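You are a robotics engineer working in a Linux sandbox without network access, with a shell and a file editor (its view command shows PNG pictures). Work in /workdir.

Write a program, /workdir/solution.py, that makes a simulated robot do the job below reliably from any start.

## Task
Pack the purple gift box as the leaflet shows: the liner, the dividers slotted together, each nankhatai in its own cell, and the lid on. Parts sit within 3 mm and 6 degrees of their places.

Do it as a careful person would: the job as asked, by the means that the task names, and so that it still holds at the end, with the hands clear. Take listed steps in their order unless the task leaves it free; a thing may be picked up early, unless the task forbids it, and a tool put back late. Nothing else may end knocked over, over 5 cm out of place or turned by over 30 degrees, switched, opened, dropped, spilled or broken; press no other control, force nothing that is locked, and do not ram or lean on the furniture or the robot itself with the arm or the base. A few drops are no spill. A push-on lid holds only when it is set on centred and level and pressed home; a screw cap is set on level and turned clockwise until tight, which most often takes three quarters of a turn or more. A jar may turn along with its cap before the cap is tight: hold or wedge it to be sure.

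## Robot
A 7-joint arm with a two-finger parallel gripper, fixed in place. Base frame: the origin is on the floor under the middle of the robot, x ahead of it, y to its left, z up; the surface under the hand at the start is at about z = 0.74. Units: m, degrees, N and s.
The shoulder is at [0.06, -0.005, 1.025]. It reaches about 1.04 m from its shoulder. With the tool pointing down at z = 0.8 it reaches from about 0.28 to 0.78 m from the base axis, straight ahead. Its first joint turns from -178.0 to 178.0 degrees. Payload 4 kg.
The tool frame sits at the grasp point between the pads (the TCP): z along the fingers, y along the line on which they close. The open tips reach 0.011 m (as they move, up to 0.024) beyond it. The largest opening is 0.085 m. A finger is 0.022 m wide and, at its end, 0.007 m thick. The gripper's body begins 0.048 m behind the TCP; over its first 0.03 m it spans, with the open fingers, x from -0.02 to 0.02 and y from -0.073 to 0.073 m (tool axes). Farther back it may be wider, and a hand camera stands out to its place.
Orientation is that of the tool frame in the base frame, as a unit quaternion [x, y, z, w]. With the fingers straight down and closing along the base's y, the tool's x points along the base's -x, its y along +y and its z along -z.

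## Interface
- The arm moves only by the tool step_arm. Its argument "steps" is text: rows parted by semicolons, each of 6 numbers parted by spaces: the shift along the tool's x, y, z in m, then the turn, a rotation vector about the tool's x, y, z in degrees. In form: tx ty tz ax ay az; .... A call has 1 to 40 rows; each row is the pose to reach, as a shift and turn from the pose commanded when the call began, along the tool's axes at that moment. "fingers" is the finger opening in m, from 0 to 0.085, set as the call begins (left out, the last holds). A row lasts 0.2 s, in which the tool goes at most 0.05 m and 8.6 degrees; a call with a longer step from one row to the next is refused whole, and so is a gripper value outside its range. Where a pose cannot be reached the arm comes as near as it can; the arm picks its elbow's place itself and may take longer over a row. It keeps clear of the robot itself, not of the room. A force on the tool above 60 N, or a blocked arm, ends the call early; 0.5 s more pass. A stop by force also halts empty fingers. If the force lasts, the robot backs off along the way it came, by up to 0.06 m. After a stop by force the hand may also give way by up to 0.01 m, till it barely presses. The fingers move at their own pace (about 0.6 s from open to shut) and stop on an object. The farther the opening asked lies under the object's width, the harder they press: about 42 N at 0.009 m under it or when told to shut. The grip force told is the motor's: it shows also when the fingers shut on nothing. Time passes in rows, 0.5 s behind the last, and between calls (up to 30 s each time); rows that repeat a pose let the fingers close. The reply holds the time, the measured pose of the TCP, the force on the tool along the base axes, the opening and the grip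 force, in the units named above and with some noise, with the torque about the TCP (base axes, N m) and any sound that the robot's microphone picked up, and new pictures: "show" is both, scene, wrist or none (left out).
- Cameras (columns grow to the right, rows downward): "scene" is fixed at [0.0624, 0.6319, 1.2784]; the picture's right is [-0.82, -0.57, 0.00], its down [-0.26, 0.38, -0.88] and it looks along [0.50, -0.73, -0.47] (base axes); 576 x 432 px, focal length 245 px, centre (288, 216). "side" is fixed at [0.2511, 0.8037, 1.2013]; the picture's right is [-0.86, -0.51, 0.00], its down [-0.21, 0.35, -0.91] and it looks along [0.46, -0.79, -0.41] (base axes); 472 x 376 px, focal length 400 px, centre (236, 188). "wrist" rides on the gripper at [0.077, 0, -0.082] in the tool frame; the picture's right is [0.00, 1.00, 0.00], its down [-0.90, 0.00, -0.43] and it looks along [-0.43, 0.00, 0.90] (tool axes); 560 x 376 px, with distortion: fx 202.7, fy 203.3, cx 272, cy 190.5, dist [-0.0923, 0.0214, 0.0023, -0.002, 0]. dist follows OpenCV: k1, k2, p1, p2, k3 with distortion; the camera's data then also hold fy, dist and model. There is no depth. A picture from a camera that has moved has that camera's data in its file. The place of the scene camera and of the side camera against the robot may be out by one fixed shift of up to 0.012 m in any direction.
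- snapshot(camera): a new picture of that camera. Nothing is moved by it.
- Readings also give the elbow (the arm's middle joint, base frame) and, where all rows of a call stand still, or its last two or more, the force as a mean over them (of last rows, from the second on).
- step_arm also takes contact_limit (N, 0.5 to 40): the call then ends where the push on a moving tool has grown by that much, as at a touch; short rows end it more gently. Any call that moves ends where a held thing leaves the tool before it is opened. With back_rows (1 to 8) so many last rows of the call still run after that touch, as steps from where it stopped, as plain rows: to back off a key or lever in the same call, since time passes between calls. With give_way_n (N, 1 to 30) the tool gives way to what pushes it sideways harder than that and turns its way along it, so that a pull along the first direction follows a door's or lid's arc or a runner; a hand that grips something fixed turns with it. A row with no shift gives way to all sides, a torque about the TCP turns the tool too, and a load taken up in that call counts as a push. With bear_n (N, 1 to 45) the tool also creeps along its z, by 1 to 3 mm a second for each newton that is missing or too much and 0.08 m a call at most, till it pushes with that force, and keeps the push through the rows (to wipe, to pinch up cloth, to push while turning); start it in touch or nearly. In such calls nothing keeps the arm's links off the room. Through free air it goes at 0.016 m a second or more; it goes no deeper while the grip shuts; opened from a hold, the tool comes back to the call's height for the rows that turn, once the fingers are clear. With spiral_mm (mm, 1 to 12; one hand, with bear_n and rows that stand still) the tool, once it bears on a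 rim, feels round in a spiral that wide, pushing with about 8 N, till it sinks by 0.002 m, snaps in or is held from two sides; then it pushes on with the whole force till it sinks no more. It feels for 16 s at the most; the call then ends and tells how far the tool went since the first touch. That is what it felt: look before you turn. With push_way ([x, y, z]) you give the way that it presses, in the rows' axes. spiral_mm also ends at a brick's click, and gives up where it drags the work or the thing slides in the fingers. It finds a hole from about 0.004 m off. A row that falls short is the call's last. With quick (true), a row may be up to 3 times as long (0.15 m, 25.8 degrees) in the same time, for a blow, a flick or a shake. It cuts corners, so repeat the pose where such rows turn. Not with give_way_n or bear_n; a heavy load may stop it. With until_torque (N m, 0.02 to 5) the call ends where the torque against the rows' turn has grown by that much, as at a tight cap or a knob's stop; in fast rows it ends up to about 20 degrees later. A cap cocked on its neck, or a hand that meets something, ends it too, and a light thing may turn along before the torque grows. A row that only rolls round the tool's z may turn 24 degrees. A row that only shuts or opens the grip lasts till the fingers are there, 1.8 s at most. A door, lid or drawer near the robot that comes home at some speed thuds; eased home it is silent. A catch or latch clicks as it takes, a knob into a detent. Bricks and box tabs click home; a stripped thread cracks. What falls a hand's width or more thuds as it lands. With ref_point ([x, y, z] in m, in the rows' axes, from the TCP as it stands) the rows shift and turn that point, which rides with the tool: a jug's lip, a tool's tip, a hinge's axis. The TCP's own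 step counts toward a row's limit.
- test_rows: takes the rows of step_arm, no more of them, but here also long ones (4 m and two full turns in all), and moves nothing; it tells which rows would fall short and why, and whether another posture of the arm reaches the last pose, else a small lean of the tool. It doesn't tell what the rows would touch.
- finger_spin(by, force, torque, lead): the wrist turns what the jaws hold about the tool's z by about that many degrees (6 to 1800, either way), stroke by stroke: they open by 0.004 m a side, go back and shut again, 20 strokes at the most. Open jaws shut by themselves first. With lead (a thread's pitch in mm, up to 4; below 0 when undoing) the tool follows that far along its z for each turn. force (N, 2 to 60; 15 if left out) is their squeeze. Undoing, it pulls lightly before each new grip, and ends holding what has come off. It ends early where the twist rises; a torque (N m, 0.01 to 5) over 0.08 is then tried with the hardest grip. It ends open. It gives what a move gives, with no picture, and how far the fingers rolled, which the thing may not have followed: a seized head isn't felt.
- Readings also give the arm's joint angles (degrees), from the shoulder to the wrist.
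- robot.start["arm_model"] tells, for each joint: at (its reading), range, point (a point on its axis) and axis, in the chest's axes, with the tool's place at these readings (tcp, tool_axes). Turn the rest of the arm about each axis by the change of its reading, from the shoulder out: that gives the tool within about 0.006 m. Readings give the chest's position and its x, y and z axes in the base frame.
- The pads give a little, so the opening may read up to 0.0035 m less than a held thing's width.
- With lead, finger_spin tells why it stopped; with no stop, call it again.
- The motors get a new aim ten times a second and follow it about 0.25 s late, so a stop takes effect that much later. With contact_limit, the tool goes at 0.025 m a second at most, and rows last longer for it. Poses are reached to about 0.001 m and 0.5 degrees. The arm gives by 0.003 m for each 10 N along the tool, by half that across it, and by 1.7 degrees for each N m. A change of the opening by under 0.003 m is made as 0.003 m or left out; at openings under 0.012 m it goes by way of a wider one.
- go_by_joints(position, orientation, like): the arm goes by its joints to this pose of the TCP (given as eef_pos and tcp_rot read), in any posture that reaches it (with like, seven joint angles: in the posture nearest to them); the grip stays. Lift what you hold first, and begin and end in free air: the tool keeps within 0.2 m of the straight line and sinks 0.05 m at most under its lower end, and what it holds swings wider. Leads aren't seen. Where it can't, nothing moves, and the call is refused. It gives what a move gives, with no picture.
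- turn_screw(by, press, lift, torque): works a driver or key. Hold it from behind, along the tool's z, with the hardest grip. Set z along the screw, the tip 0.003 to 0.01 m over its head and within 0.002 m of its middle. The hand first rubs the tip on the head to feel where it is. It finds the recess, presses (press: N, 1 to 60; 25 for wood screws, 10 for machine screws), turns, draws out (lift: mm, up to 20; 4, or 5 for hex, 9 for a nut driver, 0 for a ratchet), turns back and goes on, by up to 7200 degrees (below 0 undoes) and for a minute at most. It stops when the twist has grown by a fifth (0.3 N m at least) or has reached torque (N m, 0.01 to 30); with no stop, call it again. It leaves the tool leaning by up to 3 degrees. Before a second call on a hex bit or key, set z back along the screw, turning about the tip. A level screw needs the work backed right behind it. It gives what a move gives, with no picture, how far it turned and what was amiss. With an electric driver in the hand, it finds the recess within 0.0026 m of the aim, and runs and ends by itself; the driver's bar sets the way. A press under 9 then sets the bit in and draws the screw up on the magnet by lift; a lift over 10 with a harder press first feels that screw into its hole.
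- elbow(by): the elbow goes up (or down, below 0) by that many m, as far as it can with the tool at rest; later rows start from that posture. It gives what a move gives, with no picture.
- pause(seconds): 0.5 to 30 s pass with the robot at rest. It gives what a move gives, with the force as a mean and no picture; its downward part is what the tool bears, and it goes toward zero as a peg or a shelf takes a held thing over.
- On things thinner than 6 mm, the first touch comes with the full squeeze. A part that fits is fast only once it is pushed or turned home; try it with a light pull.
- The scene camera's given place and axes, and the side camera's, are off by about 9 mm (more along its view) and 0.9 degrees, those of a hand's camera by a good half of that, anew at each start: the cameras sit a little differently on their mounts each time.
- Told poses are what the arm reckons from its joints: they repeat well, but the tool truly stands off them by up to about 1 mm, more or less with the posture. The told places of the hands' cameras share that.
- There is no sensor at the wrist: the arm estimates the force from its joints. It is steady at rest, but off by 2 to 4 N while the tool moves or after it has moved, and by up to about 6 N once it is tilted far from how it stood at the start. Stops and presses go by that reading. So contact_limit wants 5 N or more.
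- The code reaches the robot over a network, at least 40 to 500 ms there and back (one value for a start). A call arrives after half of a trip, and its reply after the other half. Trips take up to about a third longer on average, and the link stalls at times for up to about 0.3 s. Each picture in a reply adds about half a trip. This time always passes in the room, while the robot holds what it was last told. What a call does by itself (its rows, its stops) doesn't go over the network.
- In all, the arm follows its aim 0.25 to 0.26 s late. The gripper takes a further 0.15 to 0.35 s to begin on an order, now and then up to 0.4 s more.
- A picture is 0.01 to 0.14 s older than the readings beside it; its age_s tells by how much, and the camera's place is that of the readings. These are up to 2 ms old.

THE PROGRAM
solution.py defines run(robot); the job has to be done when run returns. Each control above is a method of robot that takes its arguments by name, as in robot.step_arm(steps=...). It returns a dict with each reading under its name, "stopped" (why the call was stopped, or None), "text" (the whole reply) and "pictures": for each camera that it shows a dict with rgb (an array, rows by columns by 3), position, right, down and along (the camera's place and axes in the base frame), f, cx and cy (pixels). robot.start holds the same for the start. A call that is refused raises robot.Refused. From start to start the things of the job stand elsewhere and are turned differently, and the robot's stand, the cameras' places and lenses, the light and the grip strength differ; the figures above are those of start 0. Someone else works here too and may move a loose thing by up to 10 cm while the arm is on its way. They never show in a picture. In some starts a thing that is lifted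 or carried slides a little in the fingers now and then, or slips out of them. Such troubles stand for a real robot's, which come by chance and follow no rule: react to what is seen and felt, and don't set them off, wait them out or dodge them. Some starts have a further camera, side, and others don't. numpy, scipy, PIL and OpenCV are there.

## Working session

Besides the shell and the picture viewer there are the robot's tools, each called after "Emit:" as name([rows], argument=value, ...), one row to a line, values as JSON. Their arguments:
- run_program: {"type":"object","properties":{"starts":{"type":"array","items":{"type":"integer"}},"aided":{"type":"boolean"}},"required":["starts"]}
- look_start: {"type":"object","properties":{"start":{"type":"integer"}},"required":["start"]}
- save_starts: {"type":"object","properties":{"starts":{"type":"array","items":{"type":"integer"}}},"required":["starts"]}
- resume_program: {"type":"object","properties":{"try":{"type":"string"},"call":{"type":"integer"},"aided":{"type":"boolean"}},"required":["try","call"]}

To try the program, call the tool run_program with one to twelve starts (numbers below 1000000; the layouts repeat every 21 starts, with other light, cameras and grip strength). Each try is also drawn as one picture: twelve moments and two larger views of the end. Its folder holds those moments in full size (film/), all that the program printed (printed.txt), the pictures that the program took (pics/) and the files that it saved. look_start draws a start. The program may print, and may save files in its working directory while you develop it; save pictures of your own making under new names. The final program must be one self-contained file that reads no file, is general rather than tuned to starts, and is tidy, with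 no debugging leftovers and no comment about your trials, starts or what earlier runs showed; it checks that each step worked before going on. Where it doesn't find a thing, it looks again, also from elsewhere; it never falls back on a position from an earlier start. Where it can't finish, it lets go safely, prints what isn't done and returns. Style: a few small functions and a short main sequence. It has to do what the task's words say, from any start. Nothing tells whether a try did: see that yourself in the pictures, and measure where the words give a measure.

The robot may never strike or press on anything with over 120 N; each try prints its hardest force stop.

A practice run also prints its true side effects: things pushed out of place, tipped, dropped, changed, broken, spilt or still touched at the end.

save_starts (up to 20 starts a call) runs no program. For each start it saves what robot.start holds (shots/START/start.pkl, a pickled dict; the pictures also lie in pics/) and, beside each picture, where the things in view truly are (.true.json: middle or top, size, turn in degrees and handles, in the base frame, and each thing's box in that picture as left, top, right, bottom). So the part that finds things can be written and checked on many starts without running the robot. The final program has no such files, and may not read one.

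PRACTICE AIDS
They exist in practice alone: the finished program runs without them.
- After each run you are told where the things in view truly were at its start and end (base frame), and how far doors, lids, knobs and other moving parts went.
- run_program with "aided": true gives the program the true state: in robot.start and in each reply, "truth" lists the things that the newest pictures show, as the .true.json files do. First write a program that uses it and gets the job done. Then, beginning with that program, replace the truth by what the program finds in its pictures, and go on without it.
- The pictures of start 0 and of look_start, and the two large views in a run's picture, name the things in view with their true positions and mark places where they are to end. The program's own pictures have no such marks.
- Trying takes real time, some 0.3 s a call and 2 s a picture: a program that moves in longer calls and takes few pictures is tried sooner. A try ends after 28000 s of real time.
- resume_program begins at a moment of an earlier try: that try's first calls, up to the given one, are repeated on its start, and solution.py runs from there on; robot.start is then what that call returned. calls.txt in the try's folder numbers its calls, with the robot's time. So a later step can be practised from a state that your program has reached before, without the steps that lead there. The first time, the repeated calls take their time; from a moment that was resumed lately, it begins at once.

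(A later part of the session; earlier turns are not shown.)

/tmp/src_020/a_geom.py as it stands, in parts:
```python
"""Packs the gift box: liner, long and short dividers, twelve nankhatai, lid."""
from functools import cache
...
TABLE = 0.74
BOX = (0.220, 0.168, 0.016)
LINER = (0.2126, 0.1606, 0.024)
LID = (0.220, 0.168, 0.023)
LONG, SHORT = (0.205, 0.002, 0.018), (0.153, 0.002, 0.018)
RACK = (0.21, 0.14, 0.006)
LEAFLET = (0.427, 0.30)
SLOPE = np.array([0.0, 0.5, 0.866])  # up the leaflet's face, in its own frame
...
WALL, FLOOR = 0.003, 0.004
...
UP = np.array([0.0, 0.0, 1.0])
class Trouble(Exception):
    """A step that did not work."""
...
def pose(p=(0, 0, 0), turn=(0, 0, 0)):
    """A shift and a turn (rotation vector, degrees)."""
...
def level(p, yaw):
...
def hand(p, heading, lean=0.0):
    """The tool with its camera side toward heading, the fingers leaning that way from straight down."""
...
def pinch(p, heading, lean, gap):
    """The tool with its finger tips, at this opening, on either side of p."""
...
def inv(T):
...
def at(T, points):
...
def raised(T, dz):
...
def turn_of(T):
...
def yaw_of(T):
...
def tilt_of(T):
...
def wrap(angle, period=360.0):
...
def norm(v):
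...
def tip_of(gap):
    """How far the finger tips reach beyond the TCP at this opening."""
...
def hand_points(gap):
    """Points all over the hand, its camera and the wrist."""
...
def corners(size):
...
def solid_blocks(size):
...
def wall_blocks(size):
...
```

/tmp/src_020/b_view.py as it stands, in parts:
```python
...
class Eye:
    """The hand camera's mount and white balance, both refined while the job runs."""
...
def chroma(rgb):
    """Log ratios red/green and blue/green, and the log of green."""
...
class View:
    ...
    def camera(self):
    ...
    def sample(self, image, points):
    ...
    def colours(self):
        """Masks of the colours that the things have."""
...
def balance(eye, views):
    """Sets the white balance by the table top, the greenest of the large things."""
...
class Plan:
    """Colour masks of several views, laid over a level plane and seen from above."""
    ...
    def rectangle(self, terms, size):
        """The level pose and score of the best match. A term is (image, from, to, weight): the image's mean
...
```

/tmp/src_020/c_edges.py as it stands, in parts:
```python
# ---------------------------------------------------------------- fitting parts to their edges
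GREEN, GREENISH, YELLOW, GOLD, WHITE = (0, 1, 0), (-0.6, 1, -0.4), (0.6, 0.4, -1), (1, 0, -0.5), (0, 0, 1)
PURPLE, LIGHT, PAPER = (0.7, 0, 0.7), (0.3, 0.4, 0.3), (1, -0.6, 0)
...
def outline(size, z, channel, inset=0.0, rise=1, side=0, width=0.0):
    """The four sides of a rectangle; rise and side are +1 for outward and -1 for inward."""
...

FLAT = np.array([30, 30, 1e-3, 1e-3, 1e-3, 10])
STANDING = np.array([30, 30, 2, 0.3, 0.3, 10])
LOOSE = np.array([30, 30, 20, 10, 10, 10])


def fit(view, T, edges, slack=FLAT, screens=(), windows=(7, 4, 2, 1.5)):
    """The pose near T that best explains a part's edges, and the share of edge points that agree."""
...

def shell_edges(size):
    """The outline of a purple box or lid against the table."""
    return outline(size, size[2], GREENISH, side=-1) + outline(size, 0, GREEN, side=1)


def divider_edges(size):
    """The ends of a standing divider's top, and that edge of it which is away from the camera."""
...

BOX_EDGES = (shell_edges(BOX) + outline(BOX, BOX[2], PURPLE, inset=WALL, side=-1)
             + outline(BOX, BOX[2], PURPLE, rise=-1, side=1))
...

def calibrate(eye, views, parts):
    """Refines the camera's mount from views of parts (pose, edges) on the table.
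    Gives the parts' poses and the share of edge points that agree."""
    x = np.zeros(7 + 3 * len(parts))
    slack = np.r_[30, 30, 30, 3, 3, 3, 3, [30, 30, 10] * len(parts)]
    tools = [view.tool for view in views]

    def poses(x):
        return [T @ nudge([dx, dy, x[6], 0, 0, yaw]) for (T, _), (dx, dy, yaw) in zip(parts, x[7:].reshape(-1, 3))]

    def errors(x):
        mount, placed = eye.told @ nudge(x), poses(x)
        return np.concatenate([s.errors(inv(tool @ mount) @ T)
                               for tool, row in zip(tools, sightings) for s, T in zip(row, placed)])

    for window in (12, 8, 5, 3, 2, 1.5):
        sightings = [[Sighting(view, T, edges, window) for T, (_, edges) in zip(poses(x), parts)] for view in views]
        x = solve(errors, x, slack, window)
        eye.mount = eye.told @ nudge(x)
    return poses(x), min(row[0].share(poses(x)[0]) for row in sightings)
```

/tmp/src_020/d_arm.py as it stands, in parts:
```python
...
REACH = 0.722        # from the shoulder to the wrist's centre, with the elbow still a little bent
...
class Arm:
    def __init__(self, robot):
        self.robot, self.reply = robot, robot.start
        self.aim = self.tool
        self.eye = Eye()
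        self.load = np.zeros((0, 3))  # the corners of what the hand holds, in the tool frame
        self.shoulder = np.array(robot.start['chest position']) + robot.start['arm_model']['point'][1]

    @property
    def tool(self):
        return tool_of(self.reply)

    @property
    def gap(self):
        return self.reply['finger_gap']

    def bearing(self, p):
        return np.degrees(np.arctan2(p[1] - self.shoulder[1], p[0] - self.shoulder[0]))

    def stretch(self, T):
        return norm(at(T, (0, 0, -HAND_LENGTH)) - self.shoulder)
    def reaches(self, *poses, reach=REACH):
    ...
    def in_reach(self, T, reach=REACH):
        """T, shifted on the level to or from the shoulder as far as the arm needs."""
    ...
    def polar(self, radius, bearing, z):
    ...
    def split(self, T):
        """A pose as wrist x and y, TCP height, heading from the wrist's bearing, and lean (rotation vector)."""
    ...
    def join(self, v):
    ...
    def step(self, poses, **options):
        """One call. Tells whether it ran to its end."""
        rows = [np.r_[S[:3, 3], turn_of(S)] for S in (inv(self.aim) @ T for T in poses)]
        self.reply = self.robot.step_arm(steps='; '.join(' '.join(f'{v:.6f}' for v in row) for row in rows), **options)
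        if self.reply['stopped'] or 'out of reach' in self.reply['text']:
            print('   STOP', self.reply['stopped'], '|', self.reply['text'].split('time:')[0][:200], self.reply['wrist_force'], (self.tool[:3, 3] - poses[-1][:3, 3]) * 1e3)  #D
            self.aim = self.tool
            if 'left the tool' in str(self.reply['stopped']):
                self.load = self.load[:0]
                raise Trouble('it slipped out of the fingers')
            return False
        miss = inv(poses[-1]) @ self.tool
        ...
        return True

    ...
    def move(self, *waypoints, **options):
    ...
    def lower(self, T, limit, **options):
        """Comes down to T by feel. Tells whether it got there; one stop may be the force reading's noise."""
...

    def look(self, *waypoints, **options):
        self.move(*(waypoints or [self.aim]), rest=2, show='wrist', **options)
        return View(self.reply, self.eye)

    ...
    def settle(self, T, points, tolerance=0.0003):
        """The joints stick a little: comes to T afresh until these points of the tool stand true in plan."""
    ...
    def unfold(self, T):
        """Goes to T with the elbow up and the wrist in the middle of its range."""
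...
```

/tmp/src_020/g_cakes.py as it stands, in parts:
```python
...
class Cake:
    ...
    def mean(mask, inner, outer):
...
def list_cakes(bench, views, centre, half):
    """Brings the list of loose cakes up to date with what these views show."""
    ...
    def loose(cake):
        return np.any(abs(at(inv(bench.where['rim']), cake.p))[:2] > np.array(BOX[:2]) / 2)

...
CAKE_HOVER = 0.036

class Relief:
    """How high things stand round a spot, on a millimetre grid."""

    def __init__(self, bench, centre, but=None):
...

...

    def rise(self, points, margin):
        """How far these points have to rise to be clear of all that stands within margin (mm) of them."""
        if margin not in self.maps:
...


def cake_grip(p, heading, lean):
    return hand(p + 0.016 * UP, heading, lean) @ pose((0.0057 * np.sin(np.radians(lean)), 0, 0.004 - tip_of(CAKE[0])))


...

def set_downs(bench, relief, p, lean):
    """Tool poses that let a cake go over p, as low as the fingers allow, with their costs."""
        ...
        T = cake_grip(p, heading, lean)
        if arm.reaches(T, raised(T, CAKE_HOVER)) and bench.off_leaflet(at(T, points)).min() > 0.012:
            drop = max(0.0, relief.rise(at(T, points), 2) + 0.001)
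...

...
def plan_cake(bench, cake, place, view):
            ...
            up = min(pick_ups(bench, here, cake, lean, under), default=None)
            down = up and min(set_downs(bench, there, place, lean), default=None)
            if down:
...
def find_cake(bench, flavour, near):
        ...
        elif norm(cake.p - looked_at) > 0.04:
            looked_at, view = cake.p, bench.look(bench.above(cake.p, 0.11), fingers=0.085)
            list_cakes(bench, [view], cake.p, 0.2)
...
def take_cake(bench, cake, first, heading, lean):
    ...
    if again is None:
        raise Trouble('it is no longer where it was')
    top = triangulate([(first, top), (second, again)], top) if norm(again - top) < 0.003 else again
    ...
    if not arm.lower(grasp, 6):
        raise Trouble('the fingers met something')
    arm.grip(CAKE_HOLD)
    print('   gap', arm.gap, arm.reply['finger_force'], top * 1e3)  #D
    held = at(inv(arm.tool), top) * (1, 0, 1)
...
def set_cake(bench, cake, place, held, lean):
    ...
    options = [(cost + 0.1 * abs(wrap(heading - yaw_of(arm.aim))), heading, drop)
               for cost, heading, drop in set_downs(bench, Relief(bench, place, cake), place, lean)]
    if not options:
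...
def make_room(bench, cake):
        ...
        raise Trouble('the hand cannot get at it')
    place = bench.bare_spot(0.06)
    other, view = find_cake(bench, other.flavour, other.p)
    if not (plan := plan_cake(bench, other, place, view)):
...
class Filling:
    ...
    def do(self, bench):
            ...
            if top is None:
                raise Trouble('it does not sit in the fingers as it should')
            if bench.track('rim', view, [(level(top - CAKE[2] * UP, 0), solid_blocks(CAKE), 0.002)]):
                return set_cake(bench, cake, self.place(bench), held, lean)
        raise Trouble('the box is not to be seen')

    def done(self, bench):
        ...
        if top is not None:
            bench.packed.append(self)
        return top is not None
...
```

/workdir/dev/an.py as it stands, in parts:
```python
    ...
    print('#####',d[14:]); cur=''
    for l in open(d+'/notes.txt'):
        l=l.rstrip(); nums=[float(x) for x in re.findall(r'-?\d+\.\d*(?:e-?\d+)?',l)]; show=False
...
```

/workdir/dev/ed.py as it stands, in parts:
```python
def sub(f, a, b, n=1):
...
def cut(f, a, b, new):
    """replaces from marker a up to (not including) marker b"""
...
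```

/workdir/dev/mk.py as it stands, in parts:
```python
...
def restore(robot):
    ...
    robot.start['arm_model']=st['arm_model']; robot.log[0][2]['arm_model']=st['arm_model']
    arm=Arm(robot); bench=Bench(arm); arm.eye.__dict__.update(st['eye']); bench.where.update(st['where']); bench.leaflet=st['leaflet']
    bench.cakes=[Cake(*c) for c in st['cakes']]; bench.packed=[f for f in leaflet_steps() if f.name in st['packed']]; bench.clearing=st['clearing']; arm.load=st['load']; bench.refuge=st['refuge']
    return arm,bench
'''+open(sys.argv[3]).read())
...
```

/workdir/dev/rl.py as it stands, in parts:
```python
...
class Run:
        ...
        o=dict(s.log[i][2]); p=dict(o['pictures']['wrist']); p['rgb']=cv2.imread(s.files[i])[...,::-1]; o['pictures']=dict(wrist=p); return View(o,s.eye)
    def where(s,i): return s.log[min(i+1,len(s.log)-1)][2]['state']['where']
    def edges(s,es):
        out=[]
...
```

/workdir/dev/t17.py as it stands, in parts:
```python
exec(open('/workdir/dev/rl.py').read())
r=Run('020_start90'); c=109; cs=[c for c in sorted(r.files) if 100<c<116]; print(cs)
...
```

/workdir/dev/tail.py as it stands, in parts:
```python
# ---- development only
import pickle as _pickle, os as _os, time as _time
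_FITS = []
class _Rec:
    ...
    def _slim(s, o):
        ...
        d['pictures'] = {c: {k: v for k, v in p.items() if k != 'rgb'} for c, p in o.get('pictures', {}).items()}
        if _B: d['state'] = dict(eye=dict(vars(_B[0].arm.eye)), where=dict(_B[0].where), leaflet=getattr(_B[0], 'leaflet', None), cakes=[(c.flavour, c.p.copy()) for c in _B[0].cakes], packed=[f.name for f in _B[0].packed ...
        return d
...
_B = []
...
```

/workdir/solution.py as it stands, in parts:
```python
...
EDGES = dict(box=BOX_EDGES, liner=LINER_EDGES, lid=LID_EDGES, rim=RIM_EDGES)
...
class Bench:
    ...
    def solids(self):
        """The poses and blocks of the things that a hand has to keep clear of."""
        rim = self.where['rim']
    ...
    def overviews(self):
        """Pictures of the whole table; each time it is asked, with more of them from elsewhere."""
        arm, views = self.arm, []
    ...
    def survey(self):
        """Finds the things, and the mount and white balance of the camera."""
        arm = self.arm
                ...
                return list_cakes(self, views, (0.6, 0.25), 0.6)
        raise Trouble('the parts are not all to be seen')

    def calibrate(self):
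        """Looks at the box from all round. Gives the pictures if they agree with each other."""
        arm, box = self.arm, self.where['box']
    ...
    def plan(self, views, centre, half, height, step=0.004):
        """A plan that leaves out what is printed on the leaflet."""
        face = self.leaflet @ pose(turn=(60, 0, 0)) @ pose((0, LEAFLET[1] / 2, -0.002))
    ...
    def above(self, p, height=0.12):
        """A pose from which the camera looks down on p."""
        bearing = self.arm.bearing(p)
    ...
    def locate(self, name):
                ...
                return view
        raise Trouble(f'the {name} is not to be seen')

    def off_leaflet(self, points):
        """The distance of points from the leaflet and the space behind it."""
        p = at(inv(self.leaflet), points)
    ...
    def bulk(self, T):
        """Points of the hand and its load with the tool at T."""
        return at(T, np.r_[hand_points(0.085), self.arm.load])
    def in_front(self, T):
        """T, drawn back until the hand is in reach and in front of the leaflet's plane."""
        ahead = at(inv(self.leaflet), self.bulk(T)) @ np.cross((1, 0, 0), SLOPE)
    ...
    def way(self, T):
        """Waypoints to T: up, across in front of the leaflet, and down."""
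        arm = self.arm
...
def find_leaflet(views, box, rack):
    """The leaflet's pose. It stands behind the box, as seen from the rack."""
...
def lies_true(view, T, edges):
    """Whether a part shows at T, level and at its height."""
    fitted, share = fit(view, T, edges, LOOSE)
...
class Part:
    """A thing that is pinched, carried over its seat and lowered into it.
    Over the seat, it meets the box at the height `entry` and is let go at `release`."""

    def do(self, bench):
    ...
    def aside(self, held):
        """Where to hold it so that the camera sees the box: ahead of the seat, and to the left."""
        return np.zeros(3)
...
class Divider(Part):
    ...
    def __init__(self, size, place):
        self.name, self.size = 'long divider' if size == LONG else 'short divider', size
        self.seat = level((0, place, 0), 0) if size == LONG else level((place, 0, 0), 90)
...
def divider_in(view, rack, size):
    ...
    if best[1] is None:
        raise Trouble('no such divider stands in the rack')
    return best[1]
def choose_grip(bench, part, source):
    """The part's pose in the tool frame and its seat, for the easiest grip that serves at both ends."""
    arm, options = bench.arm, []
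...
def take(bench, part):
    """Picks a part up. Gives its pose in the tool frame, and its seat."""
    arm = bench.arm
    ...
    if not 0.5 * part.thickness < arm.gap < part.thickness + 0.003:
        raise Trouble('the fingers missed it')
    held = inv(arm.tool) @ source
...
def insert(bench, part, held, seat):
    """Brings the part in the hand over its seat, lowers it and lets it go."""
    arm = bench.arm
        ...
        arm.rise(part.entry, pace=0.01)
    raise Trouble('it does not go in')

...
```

View /workdir/v/a.png

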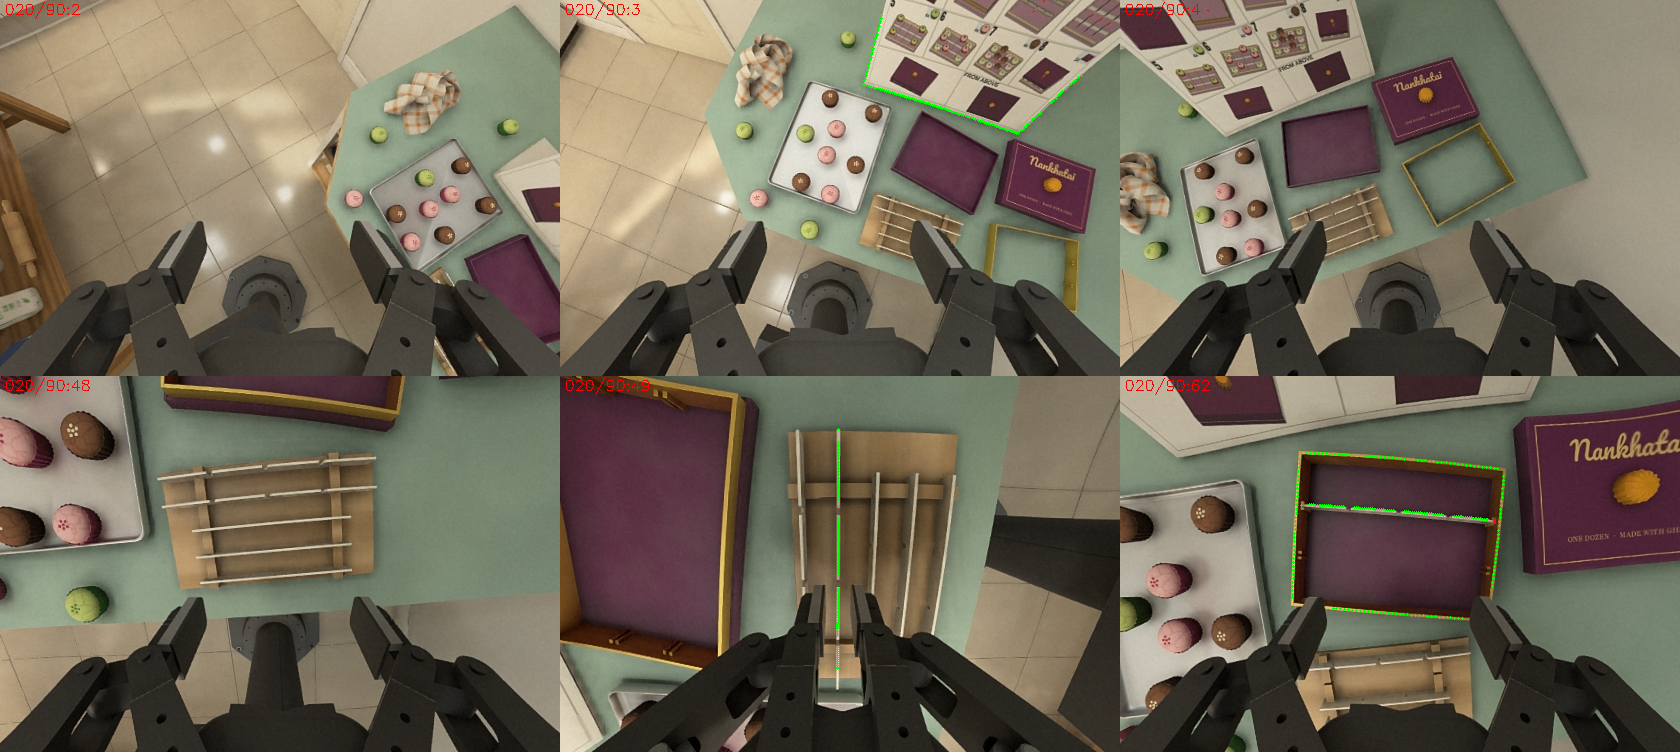

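```bash
cd /workdir && cat > /tmp/p1.py <<'EOF'
exec(open('/workdir/dev/ed.py').read())
# geometry
sub('a_geom.py', "RACK = (0.21, 0.14, 0.006)\n", "RACK = (0.21, 0.13, 0.006)\n")
sub('c_edges.py', """FLAT = np.array([30, 30, 1e-3, 1e-3, 1e-3, 10])
STANDING = np.array([30, 30, 2, 0.3, 0.3, 10])
LOOSE = np.array([30, 30, 20, 10, 10, 10])


def fit(view, T, edges, slack=FLAT, screens=(), windows=(7, 4, 2, 1.5)):""",
"""FLAT = np.array([30, 30, 1e-3, 1e-3, 1e-3, 10])  # how far a part may be off (mm, degrees) when it lies on something
LOOSE = np.array([30, 30, 20, 10, 10, 10])
NARROW, WIDE = (7, 4, 2, 1.5), (14, 7, 4, 2, 1.5)  # how far from where they are expected edges are sought (px)
SURE, SEEN = 0.75, 0.36  # shares of a part's edge points: beyond doubt, and enough


def fit(view, T, edges, slack=FLAT, screens=(), windows=NARROW):""")
sub('c_edges.py', """def shell_edges(size):
    \"\"\"The outline of a purple box or lid against the table.\"\"\"
    return outline(size, size[2], GREENISH, side=-1) + outline(size, 0, GREEN, side=1)


""", """def best_fit(fits):
    return max(fits, key=lambda result: result[1])


""")
cut('c_edges.py', "BOX_EDGES = ", "def calibrate", """EDGES = dict(box=outline(BOX, BOX[2], GREENISH, side=-1) + outline(BOX, 0, GREEN, side=1)
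             + outline(BOX, BOX[2], PURPLE, inset=WALL, side=-1) + outline(BOX, BOX[2], PURPLE, rise=-1, side=1),
             liner=outline(LINER, LINER[2], GOLD, inset=WALL / 2, width=WALL),
             lid=outline((0.2, 0.1483), LID[2], LIGHT, width=0.0012))


""")
sub('c_edges.py', "GREEN, GREENISH, YELLOW, GOLD, WHITE = (0, 1, 0), (-0.6, 1, -0.4), (0.6, 0.4, -1), (1, 0, -0.5), (0, 0, 1)",
 "GREEN, GREENISH, GOLD, WHITE = (0, 1, 0), (-0.6, 1, -0.4), (1, 0, -0.5), (0, 0, 1)")
sub('d_arm.py', """    def bearing(self, p):""", """    @property
    def holding(self):
        return len(self.load) > 0 and self.gap > 0.001 and self.reply['finger_force'] > 0.35

    def bearing(self, p):""")
EOF
python3 /tmp/p1.py
cat > src/e_bench.py <<'EOF'


# ---------------------------------------------------------------- the bench: where things are, and ways between them
CLEAR = TABLE + 0.075   # the hand and its load travel above this height
OVERVIEWS = ((0.43, 32, (60, 20, -20)), (0.36, 14, (-45, 0, 45, 90)), (0.56, 34, (55, 25, -5, -35)))
BLOCKS = dict(box=wall_blocks(BOX) + solid_blocks((*BOX[:2], FLOOR)), liner=wall_blocks(LINER),
              lid=solid_blocks(LID) + solid_blocks((0.032, 0.032, 0.046)),
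              rack=solid_blocks(RACK) + [((x - 0.005, -0.063, 0), (x + 0.005, 0.063, 0.016)) for x in (-0.065, 0.065)])


def ways_to_rest(T):
    """How the liner or the lid may rest after a fall, if it shows at T: on top of something, or aslant."""
    yield from (raised(T, height) for height in (FLOOR, BOX[2], FLOOR + LINER[2]))
    for way in range(0, 360, 45):
        for angle in (7, 12):
            aslant = T @ pose(turn=at(level(np.zeros(3), way), (angle, 0, 0)))
            yield raised(aslant, T[2, 3] - at(aslant, corners(LID))[:, 2].min())


class Bench:
    def __init__(self, arm):
        self.arm, self.where, self.loose = arm, {}, {'liner', 'lid'}
        self.racked, self.seated = [], []  # dividers as (pose, size); the seated ones in the liner's frame
        self.cakes, self.filled = [], []   # loose cakes, and the cells that have theirs
        self.refuge = None                 # the tool pose at which the thing in the hand can be put down

    def dividers(self):
        return self.racked + [(self.where['liner'] @ seat, size) for seat, size in self.seated]

    def solids(self, but=None):
        """The poses and blocks of the things that a hand has to keep clear of."""
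        return ([(T, BLOCKS[name]) for name, T in self.where.items() if name != but]
                + [(T, solid_blocks(size)) for T, size in self.dividers()])

    def overviews(self):
        """Pictures of the whole table; each time it is asked, with more of them from elsewhere."""
        arm, views = self.arm, []
        for radius, lean, bearings in OVERVIEWS:
            if arm.aim[2, 3] < 0.95:
                arm.rise(0.95 - arm.aim[2, 3], fingers=0.085)
            views = views + [arm.look(hand(arm.polar(radius, b, 1.1), b, lean), fingers=0.085) for b in bearings]
            yield views

    def survey(self):
        """Finds the things, and the mount and white balance of the camera."""
        arm = self.arm
        arm.unfold(hand(arm.polar(0.43, 60, 1.1), 60, 32))
        for views in self.overviews():
            balance(arm.eye, views)
            plan = Plan(views, (0.6, 0.1), 0.72, TABLE + 0.012, 0.004)
            self.where = {name: plan.find(name) for name in BLOCKS}
            if all(T is not None for T in self.where.values()) and (close := self.calibrate()):
                self.table = self.where['lid'][2, 3] = self.where['rack'][2, 3] = self.where['box'][2, 3]
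                self.leaflet = find_leaflet(views + close, self.where['box'], self.where['rack'])
                self.clearing = self.bare_spot(plan, (0.25, 0.08))
                return list_cakes(self, views, (0.6, 0.25), 0.6)
        raise Trouble('the parts are not all to be seen')

    def calibrate(self):
        """Looks at the box from all round. Gives the pictures if they agree with each other."""
        arm, box = self.arm, self.where['box']
        bearing = arm.bearing(box[:3, 3])
        spot = level(arm.polar(min(norm(box[:2, 3] - arm.shoulder[:2]), 0.72), bearing, 0), bearing)
        views = [arm.look(hand(at(spot, p), bearing + heading, lean)) for p, heading, lean in (
            ((-0.08, 0, 0.89), -100, 0), ((-0.04, -0.04, 0.88), -50, 25), ((-0.01, 0, 0.86), 0, 30),
            ((-0.07, 0, 0.89), 0, 0), ((-0.04, 0.04, 0.88), 50, 25), ((-0.08, 0, 0.89), 100, 0))]
        poses, share = calibrate(arm.eye, views, [(self.where[name], EDGES[name]) for name in ('box', 'liner')])
        self.where['box'], self.where['liner'] = poses
        print('cal', share, (inv(arm.eye.told) @ arm.eye.mount)[:3, 3] * 1e3, poses[0][:3, 3], yaw_of(poses[0]))  #D
        return views if share > 0.5 else None

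    def plan(self, views, centre, half, height, step=0.004):
        """A plan that leaves out what is printed on the leaflet."""
        face = self.leaflet @ pose(turn=(60, 0, 0)) @ pose((0, LEAFLET[1] / 2, -0.002))
        return Plan(views, centre, half, height, step, [(face, solid_blocks((*LEAFLET, 0.002)), 0.001)])

    def bare_spot(self, plan, size):
        """The pose of a bare patch of the table in easy reach."""
        radius = norm((plan.points - self.arm.shoulder)[..., :2])
        ease = np.float32(np.exp(-((radius - 0.55) / 0.25) ** 2))
        T, score = plan.rectangle([(plan.masks['table'], -1, 0, 1), (plan.masks['table'], 0, 0.03, 0.3), (ease, -1, 0, 0.3)], size)
        print('   bare', '%.2f' % score, T[:3, 3], yaw_of(T))  #D
        return raised(T, self.table - TABLE)

    def spot(self, name, views):
        """Roughly where these views show a thing, turned as nearly as can be as it was; None if they do not."""
        old = self.where[name]
        z = self.table if name in self.loose else old[2, 3]
        T = self.plan(views, old[:3, 3], min(0.15 + 0.13 * len(views), 0.7), z + 0.012).find(name)
        return None if T is None else level((*T[:2, 3], z), yaw_of(old) + wrap(yaw_of(T) - yaw_of(old), 180))

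    def track(self, name, view, screens=()):
        """Measures a thing anew in this view, where it was or else where it shows. Tells whether it did."""
        T, share = fit(view, self.where[name], EDGES[name], FLAT, screens)
        if share < SURE and (rough := self.spot(name, [view])) is not None:
            T, share = best_fit([(T, share), fit(view, rough, EDGES[name], FLAT, screens, WIDE)])
            if share < SURE and name in self.loose:
                fallen = best_fit(fit(view, start, EDGES[name], LOOSE, screens, WIDE) for start in ways_to_rest(rough))
                T, share = fallen if fallen[1] > share + 0.15 else (T, share)
        print('   track', name, '%.2f' % share, (T[:3, 3] - self.where[name][:3, 3]) * 1e3, '%.2f' % wrap(yaw_of(T) - yaw_of(self.where[name])), '%.1f' % tilt_of(T))  #D
        if share > (0.55 if name in self.loose else SEEN):
            self.where[name] = T
            if name == 'liner' and name not in self.loose:
                self.where['box'] = raised(T, -FLOOR)
            return True
        return False

    def above(self, p, height=0.12):
        """A pose from which the camera looks down on p."""
        bearing = self.arm.bearing(p)
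        lean = np.interp(norm(p[:2] - self.arm.shoulder[:2]), (0.25, 0.5, 0.75, 0.98), (-10, 20, 20, 50))
        return self.in_front(hand(at(level(p, bearing), (-0.05, 0, height)), bearing, lean))

    def look_at(self, p, height=0.12):
        return self.look(self.above(p, height), fingers=0.085)

    def searches(self, p):
        """Ever wider sets of pictures in which to look for a thing that was at p."""
        yield [self.look_at(p, 0.26)]
        yield from self.overviews()

    def locate(self, name):
        """Goes to look at a thing, and searches for it if it is not there. Gives the view that shows it."""
        searches = self.searches(self.where[name][:3, 3])
        for _ in range(7):
            before = self.where[name][:3, 3]
            view = self.look_at(before, 0.13)
            if not self.track(name, view):
                rough = next((T for views in searches if (T := self.spot(name, views)) is not None), None)
                if rough is None:
                    break
                self.where[name] = rough
            elif norm(self.where[name][:3, 3] - before) < 0.04:
                return view
        raise Trouble(f'the {name} is not to be seen')

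    def off_leaflet(self, points):
        """The distance of points from the leaflet and the space behind it."""
        p = at(inv(self.leaflet), points)
        return np.maximum(abs(p[..., 0]) - LEAFLET[0] / 2, p @ np.cross((1, 0, 0), SLOPE))

    def bulk(self, T):
        """Points of the hand and its load with the tool at T."""
        return at(T, np.r_[hand_points(0.085), self.arm.load])

    def in_front(self, T):
        """T, drawn back until the hand is in reach and in front of the leaflet's plane."""
        ahead = at(inv(self.leaflet), self.bulk(T)) @ np.cross((1, 0, 0), SLOPE)
        return self.arm.in_reach(pose(self.leaflet[:3, 1] * min(0.0, ahead.min() - 0.015) / SLOPE[2]) @ T)

    def way(self, T):
        """Waypoints to T: up, across in front of the leaflet, and down."""
        arm = self.arm
        if norm((inv(arm.aim) @ T)[:3, 3]) < 0.035 and norm(turn_of(inv(arm.aim) @ T)) < 8:
            return [T]
        start, end = (raised(P, max(0.0, CLEAR - self.bulk(P)[:, 2].min())) for P in (arm.aim, T))
        points = [arm.in_reach(start), self.in_front(start), self.in_front(end), arm.in_reach(end)]
        return [P for P, Q in zip(points, [arm.aim] + points) if not np.allclose(P, Q) and not np.allclose(P, T)] + [T]

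    def go(self, T, **options):
        self.arm.move(*self.way(T), **options)

    def look(self, T, **options):
        return self.arm.look(*self.way(T), **options)

    def let_go(self):
        """Puts down what the hand still holds, opens it and rises."""
        arm = self.arm
        if arm.holding:
            self.go(raised(self.refuge, 0.03))
            arm.lower(self.refuge, 6, pace=0.005)
        arm.release(min(arm.gap + 0.012, 0.085))
        arm.rise(max(0.0, CLEAR - self.bulk(arm.aim)[:, 2].min()), pace=0.02)


class Relief:
    """How high things stand round a spot, on a millimetre grid."""

    def __init__(self, bench, centre, but=None):
        self.corner, self.maps = centre[:2] - 0.35, {}
        tops = [at(T, corners(np.subtract(high, low))[[0, 1, 3, 2]] + (*np.add(low, high)[:2] / 2, high[2]))
                for T, blocks in bench.solids(but) for low, high in blocks]
        cakes = [cake.p for cake in bench.cakes if cake is not but] + [at(bench.where['liner'], p) for p in bench.filled]
        circle = np.array([at(level((0, 0, 0), a), (1, 0, 0)) for a in range(0, 360, 15)])
        tops += [p + r * circle + z * UP for p in cakes
                 for r, z in ((0.021, 0.019), (0.0195, 0.022), (0.017, 0.025), (0.013, 0.028))]
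        self.heights = np.full((700, 700), TABLE, np.float32)
        for top in sorted(tops, key=lambda top: top[:, 2].max()):
            cv2.fillConvexPoly(self.heights, self.cells(top), float(top[:, 2].max()))

    def cells(self, points):
        return np.round((points[:, :2] - self.corner) * 1000).astype(np.int32)

    def rise(self, points, margin):
        """How far these points have to rise to be clear of all that stands within margin (mm) of them."""
        if margin not in self.maps:
            disc = cv2.getStructuringElement(cv2.MORPH_ELLIPSE, (2 * margin + 1,) * 2)
            self.maps[margin] = cv2.dilate(self.heights, disc)
        j, i = np.clip(self.cells(points), 0, 699).T
        return np.max(self.maps[margin][i, j] - points[:, 2])


EOF
sed -n '/^def find_leaflet/,$p' /tmp/src_020/e_bench.py >> src/e_bench.py
cat > src/f_parts.py <<'EOF'


# ---------------------------------------------------------------- liner, dividers and lid
def wall_grips(y, z, rise, least=0, cost=0):
    """Pinches on a wall that runs along x, each with its cost."""
    for lean in range(least, 46, 3):
        s = np.sin(np.radians(lean))
        for way in (1, -1):
            yield cost + lean, pinch((0.005 * way * s, y, z + rise * s), 90 - 90 * way, lean, WALL)


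def knob_grips():
    for lean in range(15, 64, 3):
        centre = (0, 0, LID[2] + 0.011 + 0.007 * np.sin(np.radians(lean)))
        for heading in range(0, 360, 10):
            yield lean, hand(centre, heading, lean) @ pose((0, 0, 0.007 - tip_of(0.03)))


def lies_true(view, T, edges):
    """Whether a part shows at T, level and at its height."""
    fitted, share = fit(view, T, edges, LOOSE)
    print('   true?', '%.2f' % share, (inv(T) @ fitted)[:3, 3] * 1e3, turn_of(inv(T) @ fitted))  #D
    return share > 0.5 and norm((inv(T) @ fitted)[:3, 3]) < 0.002 and norm(turn_of(inv(T) @ fitted)) < 1.2


class Part:
    """A thing that is pinched, carried over its seat and lowered into it.
    Over the seat, it meets the box at the height `entry` and is let go at `release`.
    In the fingers it may slide by `slack` (mm, degrees)."""
    slack = np.array([5, 5, 20, 1e-3, 1e-3, 10])

    def do(self, bench):
        insert(bench, self, *take(bench, self))

    def find(self, bench):
        bench.locate(self.name)
        return bench.where[self.name]

    def put(self, bench, T):
        bench.where[self.name] = T

    def refuge(self, bench, held):
        return bench.arm.aim

    def aside(self, held):
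        """Where to hold it so that the camera sees the box: ahead of the seat, and to the left."""
        return np.zeros(3)


class Liner(Part):
    name, base, size, thickness, opening = 'liner', 'box', LINER, WALL, 0.024
    entry, release, seat = BOX[2] - FLOOR, 0.005, pose((0, 0, FLOOR))
    edges, blocks = EDGES['liner'], BLOCKS['liner']
    grips = [grip for y in (-1, 1) for depth, cost in ((0.016, 0), (0.011, 30))
             for grip in wall_grips(y * (LINER[1] - WALL) / 2, LINER[2] - depth, 0.011, cost=cost)]

    def aside(self, held):
        return np.array((0.014, -0.013 * np.sign(held[1, 3]), 0))

    def done(self, bench):
        view, T = bench.locate('liner'), bench.where['liner']
        T, _ = fit(view, level((*T[:2, 3], bench.table + FLOOR), yaw_of(T)), self.edges)
        floor = view.sample(np.float32(view.colours()['purple']), at(T, corners((0.15, 0.1)))[None])
        if floor.min() > 0.5 and lies_true(view, T, self.edges):
            bench.loose.remove('liner')
            bench.where.update(liner=T, box=raised(T, -FLOOR))
        return 'liner' not in bench.loose


class Lid(Part):
    name, base, size, thickness, opening = 'lid', 'liner', LID, 0.032, 0.055
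    entry, release, seat = FLOOR + LINER[2] - BOX[2], -0.002, pose((0, 0, BOX[2] - FLOOR))
    edges, blocks, slack = EDGES['lid'], BLOCKS['lid'], LOOSE
    grips = list(knob_grips())

    def aside(self, held):
        return np.array((-0.055, 0.04, 0))

    def done(self, bench):
        return lies_true(bench.locate('lid'), bench.where['liner'] @ self.seat, self.edges)


class Divider(Part):
    base, thickness, opening, entry, release = 'liner', LONG[1], 0.016, LINER[2], 0.0005
    slack = np.array([1e-3, 3, 20, 1e-3, 1e-3, 3])

    def __init__(self, size, place):
        self.name, self.size = 'long divider' if size == LONG else 'short divider', size
        self.seat = level((0, place, 0), 0) if size == LONG else level((place, 0, 0), 90)
        self.edges, self.blocks = divider_edges(size), solid_blocks(size)
        self.grips = list(wall_grips(0, size[2] - 0.013, 0.009, 18))
        self.last = None  # where it was last, once it has been out of the rack

    def find(self, bench):
        for views in bench.searches(bench.where['rack'][:3, 3], 0.12):
            if (rack := bench.spot('rack', views)) is not None:
                near = len(views) == 1 and norm((rack - bench.where['rack'])[:3, 3]) < 0.04
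                bench.where['rack'] = rack
                bench.racked = dividers_in(views[0] if near else bench.look_at(rack[:3, 3]), rack)
                break
        mine = [i for i, (_, size) in enumerate(bench.racked) if size == self.size]
        if not mine:
            raise Trouble('no such divider stands in the rack')
        return bench.racked.pop(max(mine, key=lambda i: abs(at(inv(rack), bench.racked[i][0][:3, 3])[1])))[0]

    def put(self, bench, T):
        self.last = T

    def refuge(self, bench, held):
        poses = [bench.clearing @ level((0, 0, 0), turn) @ inv(held) for turn in (0, 180)]
        return bench.arm.in_reach(min(poses, key=lambda T: abs(bench.arm.split(T)[3])))

    def done(self, bench):
        view = bench.locate('liner')
        T = bench.where['liner'] @ self.seat
        fitted, share = fit(view, T, self.edges)
        print('   placed', '%.2f' % share, (inv(T) @ fitted)[:2, 3] * 1e3, '%.2f' % yaw_of(inv(T) @ fitted), at(inv(T), view.camera[:3, 3]) * 1e3)  #D
        if share > SEEN and norm((inv(T) @ fitted)[:2, 3]) < 0.0025 and abs(yaw_of(inv(T) @ fitted)) < 1.5:
            bench.seated.append((self.seat, self.size))
            return True
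        return False


def dividers_in(view, rack):
    """The poses and sizes of the dividers that stand in the rack."""
    _, b, light = chroma(view.rgb)
    x, y = np.meshgrid(np.arange(-0.13, 0.13, 0.002), np.arange(-0.08, 0.08, 0.001))

    def ridges(frame):
        blue = view.sample(b + light, at(frame, np.dstack([x, y, 0 * x + LONG[2]])))
        return np.tanh(np.clip(blue - np.maximum(np.roll(blue, 3, 0), np.roll(blue, -3, 0)), 0, 1) / 0.25)

    frame = max((rack @ level((0, 0, RACK[2]), yaw) for yaw in np.arange(-6, 6.1, 0.5)),
                key=lambda frame: np.sum(ridges(frame).mean(1) ** 4))
    ridge, found = ridges(frame), []
    for size, least in ((LONG, 0.8), (SHORT, 0.7)):
        count = round(size[0] / 0.002)
        kernel = np.r_[[-1] * 6, [1] * count, [-1] * 6].astype(np.float32)[None] / count
        while (score := cv2.filter2D(ridge, -1, kernel, borderType=cv2.BORDER_CONSTANT)).max() > least:
            i = np.unravel_index(score.argmax(), score.shape)
            found.append((frame @ pose((x[i], y[i], 0)), size))
            ridge[abs(y - y[i]) < 0.012] = 0
            print('   divider', size[0], '%.2f' % score[i], found[-1][0][:3, 3], yaw_of(frame))  #D
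    return found


def choose_grip(bench, part, source):
    """The part's pose in the tool frame and its seat, for the easiest grip that serves at both ends."""
    arm, options, relief = bench.arm, [], Relief(bench, source[:3, 3], part.name)
    seats = [part.seat, part.seat @ level((0, 0, 0), 180)]
    seat = min(seats, key=lambda seat: abs(yaw_of(inv(source) @ bench.where[part.base] @ seat)))
    for cost, grip in part.grips:
        for seat in seats if isinstance(part, Divider) else [seat]:
            ends = source @ grip, bench.where[part.base] @ seat @ grip
            poses = [*ends, raised(ends[0], 0.035), raised(ends[1], part.entry + 0.018)]
            if arm.reaches(*poses, reach=REACH + 0.01):
                stretch = [arm.stretch(T) for T in poses]
                options.append((cost + 3000 * max(0.0, max(stretch) - REACH + 0.01) + 30 * np.mean(stretch)
                                + 0.04 * sum(abs(arm.split(T)[3]) for T in ends), ends, inv(grip), seat))
    for cost, ends, held, seat in sorted(options, key=lambda option: option[0]):
        points = [at(T, hand_points(part.opening)) for T in ends]
        if bench.off_leaflet(np.concatenate(points)).min() > 0.008 and relief.rise(points[0], 1) < 0:
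            print('   grip', '%.1f' % cost, [(round(arm.stretch(T), 3), arm.split(T)[3:].round(0)) for T in ends])  #D
            return held, seat
    raise Trouble(f'the hand cannot get at the {part.name}')


def take(bench, part):
    """Picks a part up. Gives its pose in the tool frame, and its seat."""
    arm = bench.arm
    guess = part.find(bench)
    held, seat = choose_grip(bench, part, guess)
    view = bench.look(raised(guess, 0.035) @ inv(held), fingers=part.opening)
    source, share = fit(view, guess, part.edges, LOOSE if tilt_of(guess) > 1 else FLAT)
    print('   take', part.name, '%.2f' % share, (inv(guess) @ source)[:3, 3] * 1e3, source[:3, 3], yaw_of(source))  #D
    if share < SEEN:
        raise Trouble('it is no longer where it was')
    arm.move(raised(source, 0.016) @ inv(held))
    if not arm.lower(source @ inv(held), 8):
        raise Trouble('the fingers met something')
    view = arm.look(fingers=0.0, rest=5)
    print('   gap', arm.gap, arm.reply['finger_force'])  #D
    if not 0.5 * part.thickness < arm.gap < part.thickness + 0.003:
        raise Trouble('the fingers missed it')
    part.put(bench, source)
    held = measure(view, inv(view.tool) @ source, part.edges, FLAT)
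    arm.load, bench.refuge = at(held, corners(part.size)), part.refuge(bench, held)
    arm.rise(0.03, pace=0.01)
    return held, seat


def measure(view, held, edges, slack):
    """The pose of a held part in the tool frame, as this view shows it."""
    T = view.tool @ held
    fitted, share = fit(view, T, edges, slack)
    if share < SURE:
        fitted, share = best_fit([(fitted, share)] + [fit(view, raised(T, -slide), edges, slack, windows=WIDE)
                                                      for slide in (0, 0.005, 0.01) if slack[2] > 1000 * slide])
    print('   held', '%.2f' % share, (inv(T) @ fitted)[:3, 3] * 1e3, turn_of(inv(T) @ fitted))  #D
    if share < SEEN:
        raise Trouble('it does not sit in the fingers as it should')
    return inv(view.tool) @ fitted


def insert(bench, part, held, seat):
    """Brings the part in the hand over its seat, lowers it and lets it go."""
    arm = bench.arm
    for _ in range(5):
        expected = bench.where[part.base] @ seat
        hover = raised(expected, part.entry + 0.018) @ inv(held)
        aside = at(level(np.zeros(3), yaw_of(hover)), part.aside(held))
        view = bench.look(arm.in_reach(pose(aside) @ hover, REACH + 0.01))
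        held = measure(view, held, part.edges, part.slack)
        arm.load = at(held, corners(part.size))
        if not bench.track(part.base, view, [(view.tool @ held, part.blocks, 0.001)]):
            raise Trouble('the box is not to be seen')
        goal = bench.where[part.base] @ seat
        if norm(goal[:3, 3] - expected[:3, 3]) > 0.01:
            continue
        arm.move(raised(goal, part.entry + 0.012) @ inv(held))
        arm.settle(raised(goal, part.entry + 0.008) @ inv(held), arm.load, 0.0004)
        held = measure(arm.look(), held, part.edges, part.slack)
        if norm(at(arm.tool @ held, corners(part.size)) - at(arm.tool, arm.load), axis=None, plan=True) > 0.001:
            continue
        down = raised(arm.aim, (goal - arm.tool @ held)[2, 3] + part.release)
        arm.lower(down, 8, pace=0.003, rest=2)
        print('  down', arm.reply['wrist_force'], ((at(arm.tool @ held, corners(part.size)) - at(goal, corners(part.size))) @ goal[:3, :3] * 1e3).round(2)[[0, 3]].tolist())  #D
        if arm.tool[2, 3] < down[2, 3] + 0.002 - min(part.release, 0):
            part.put(bench, goal)
            arm.release(part.thickness + 0.012)
            return arm.rise(0.03, pace=0.015)
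        arm.rise(part.entry + 0.008, pace=0.01)
    raise Trouble('it does not go in')
EOF
cat > /tmp/p2.py <<'EOF'
exec(open('/workdir/dev/ed.py').read())
sub('f_parts.py', "if norm(at(arm.tool @ held, corners(part.size)) - at(arm.tool, arm.load), axis=None, plan=True) > 0.001:",
 "if abs(at(arm.tool @ held, corners(part.size)) - at(arm.tool, arm.load))[:, :2].max() > 0.001:")
sub('e_bench.py', """    def searches(self, p):
        \"\"\"Ever wider sets of pictures in which to look for a thing that was at p.\"\"\"
        yield [self.look_at(p, 0.26)]
""", """    def searches(self, p, *heights):
        \"\"\"Ever wider sets of pictures in which to look for a thing that was at p.\"\"\"
        yield from ([self.look_at(p, height)] for height in (*heights, 0.26))
""")
sub('d_arm.py', """    def look(self, *waypoints, **options):
        self.move(*(waypoints or [self.aim]), rest=2, show='wrist', **options)""", """    def look(self, *waypoints, rest=2, **options):
        self.move(*(waypoints or [self.aim]), rest=rest, show='wrist', **options)""")
cut('g_cakes.py', "class Relief:", "def cake_grip", "")
sub('g_cakes.py', "bench.where['rim']", "bench.where['liner']", 0)
sub('g_cakes.py', "'rim'", "'liner'", 0)
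sub('g_cakes.py', """        return np.any(abs(at(inv(bench.where['liner']), cake.p))[:2] > np.array(BOX[:2]) / 2)""",
 """        return np.any(abs(at(inv(bench.where['box']), cake.p))[:2] > np.array(BOX[:2]) / 2)""")
sub('g_cakes.py', "def set_downs(bench, relief, p, lean):", "def set_downs(bench, relief, p, lean, spare):")
sub('g_cakes.py', "if arm.reaches(T, raised(T, CAKE_HOVER)) and bench.off_leaflet(at(T, points)).min() > 0.012:",
 "if (arm.reaches(T, raised(T, CAKE_HOVER), reach=REACH + 0.008 - spare)\n                and bench.off_leaflet(at(T, points)).min() > 0.006 + spare):")
sub('g_cakes.py', "set_downs(bench, there, place, lean)", "set_downs(bench, there, place, lean, 0.007)")
sub('g_cakes.py', "set_downs(bench, Relief(bench, place, cake), place, lean)", "set_downs(bench, Relief(bench, place, cake), place, lean, 0)")
sub('g_cakes.py', "bench.look(bench.above(cake.p, 0.11), fingers=0.085)", "bench.look_at(cake.p, 0.11)")
sub('g_cakes.py', "    place = bench.bare_spot(0.06)\n", "    p = bench.clearing[:3, 3]\n    place = bench.bare_spot(bench.plan([bench.look_at(p, 0.26)], p, 0.25, TABLE), (0.1, 0.1))[:3, 3]\n")
sub('g_cakes.py', "bench.packed.append(self)", "bench.filled.append(self.cell)")
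EOF
python3 /tmp/p2.py
python3 - <<'EOF'
s=open('/workdir/dev/tail.py').read()
a=s.index("        if _B: d['state']"); b=s.index("\n",a)
s=s[:a]+"        if _B: d['state'] = dict(eye=dict(vars(_B[0].arm.eye)), cakes=[dict(vars(c)) for c in _B[0].cakes], load=_B[0].arm.load, bench=_copy.deepcopy({k: v for k, v in vars(_B[0]).items() if k not in ('arm', 'cakes')}))"+s[b:]
s=s.replace("import pickle as _pickle,","import copy as _copy, pickle as _pickle,")
open('/workdir/dev/tail.py','w').write(s)
s=open('/workdir/dev/mk.py').read()
a=s.index("    arm=Arm(robot); bench"); b=s.index("    return arm,bench")
s=s[:a]+"""    arm=Arm(robot); bench=Bench(arm); arm.eye.__dict__.update(st['eye']); bench.__dict__.update(st['bench']); arm.load=st['load']
    for c in st['cakes']: k=Cake(c['flavour'],c['p']); k.__dict__.update(c); bench.cakes.append(k)
"""+s[b:]
open('/workdir/dev/mk.py','w').write(s)
s=open('/workdir/dev/rl.py').read()
s=s.replace("    def where(s,i): return s.log[min(i+1,len(s.log)-1)][2]['state']['where']\n","""    def where(s,i): st=s.log[min(i+1,len(s.log)-1)][2]['state']; return st.get('bench',st)['where']
    def bench(s,i):
        st=s.log[min(i+1,len(s.log)-1)][2]['state']
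        class R: pass
        rob=R(); rob.start=dict(s.log[0][2]); arm=Arm(rob); arm.eye=s.eye; arm.reply=s.log[i][2]; arm.aim=arm.tool; b=Bench(arm); import copy; b.__dict__.update(copy.deepcopy(st['bench']))
        for c in st['cakes']: k=Cake(c['flavour'],c['p']); k.__dict__.update(c); b.cakes.append(k)
        return b
""")
open('/workdir/dev/rl.py','w').write(s)
EOF
dev/build.sh
cat > /tmp/t.py <<'EOF'
exec(open('/workdir/dev/rl.py').read())
import builtins
for n in range(84,94):
    r=Run(f'020_start{n}')
    lines=open(r.d+'/notes.txt').read().splitlines()
    cal=[l for l in lines if ' cal ' in l][0]; i=int(cal[1:cal.index(']')])
    eye=Eye(); eye.white=r.eye.white; old=r.eye; r.eye=eye
    views=[r.view(c) for c in range(i-5,i+1)]; w=r.log[i][2]['state']['where']
    poses,share=calibrate(eye,views,[(w[k],EDGES[k]) for k in('box','liner')])
    d=inv(old.mount)@eye.mount; print(n,'%.2f'%share,d[:3,3]*1e3,turn_of(d),(poses[0]-r.where(i)['box'])[:3,3]*1e3)
    r.eye=old
    _p=print; print=lambda *a:None
    out=[]
    for l in lines:
        if 'find rack' in l and int(l[1:l.index(']')])>12:
            c=int(l[1:l.index(']')]); f=dividers_in(r.view(c),r.where(c)['rack']); out.append(''.join('L' if s==LONG else 's' for _,s in f))
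    print=_p; print('     ',out)
EOF
OMP_NUM_THREADS=1 python3 /tmp/t.py
```

```text
84 0.81 [-0.287 -0.018  0.011] [-0.004  0.056  0.006] [-0.002  0.03  -0.022]
      []Traceback (most recent call last):
  File "/tmp/t.py", line 6, in <module>
    cal=[l for l in lines if ' cal ' in l][0]; i=int(cal[1:cal.index(']')])
        ~~~~~~~~~~~~~~~~~~~~~~~~~~~~~~~~~~^^^
IndexError: list index out of range
```

```bash
cd /workdir && sed -i "s/for n in range(84,94):/for n in range(86,94):/" /tmp/t.py && OMP_NUM_THREADS=1 python3 /tmp/t.py; cat runs/020_start85/notes.txt | cut -c1-150 | head
```

```text
86 0.81 [-0.158 -0.066 -0.006] [-0.017  0.03   0.015] [-0.011  0.006 -0.002]
      []
87 0.82 [-0.211 -0.185 -0.146] [-0.052  0.039 -0.   ] [-0.008  0.032  0.131]
      ['LLsss']
88 0.89 [-0.097  0.087  0.009] [ 0.017  0.019 -0.004] [-0.004  0.017  0.001]
      ['LLsss', 'Lsss', 'sss', 'sss', 'sss', 'sss', 'sss']
89 0.95 [ 0.042 -0.056 -0.008] [-0.017 -0.007  0.007] [-0.015 -0.011  0.011]
      []
90 0.91 [-0.101 -0.005 -0.001] [-0.003  0.017 -0.003] [-0.005  0.023  0.008]
      ['LLsss', 'Lsss', 'sss', 'ss', 's']
91 0.69 [-0.095 -0.357 -0.092] [-0.094  0.021  0.02 ] [-0.042 -0.004  0.031]
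      []
92 0.87 [-0.107  0.064  0.065] [0.016 0.019 0.007] [ 0.004  0.01  -0.055]
      ['LLsss', 'Lsss', 'sss', 'ss', 'ss', 's']
93 0.84 [-0.183 -0.008  0.102] [ 0.007  0.036 -0.017] [-0.02   0.038 -0.126]
      ['LLsss', 'Lsss', 'sss', 'ss', 's']
[4] Stopped, as the table is not in view. Not done: liner; long divider; long divider; short divider; short divider; short divider; pistachio nankhata
[6] END
```

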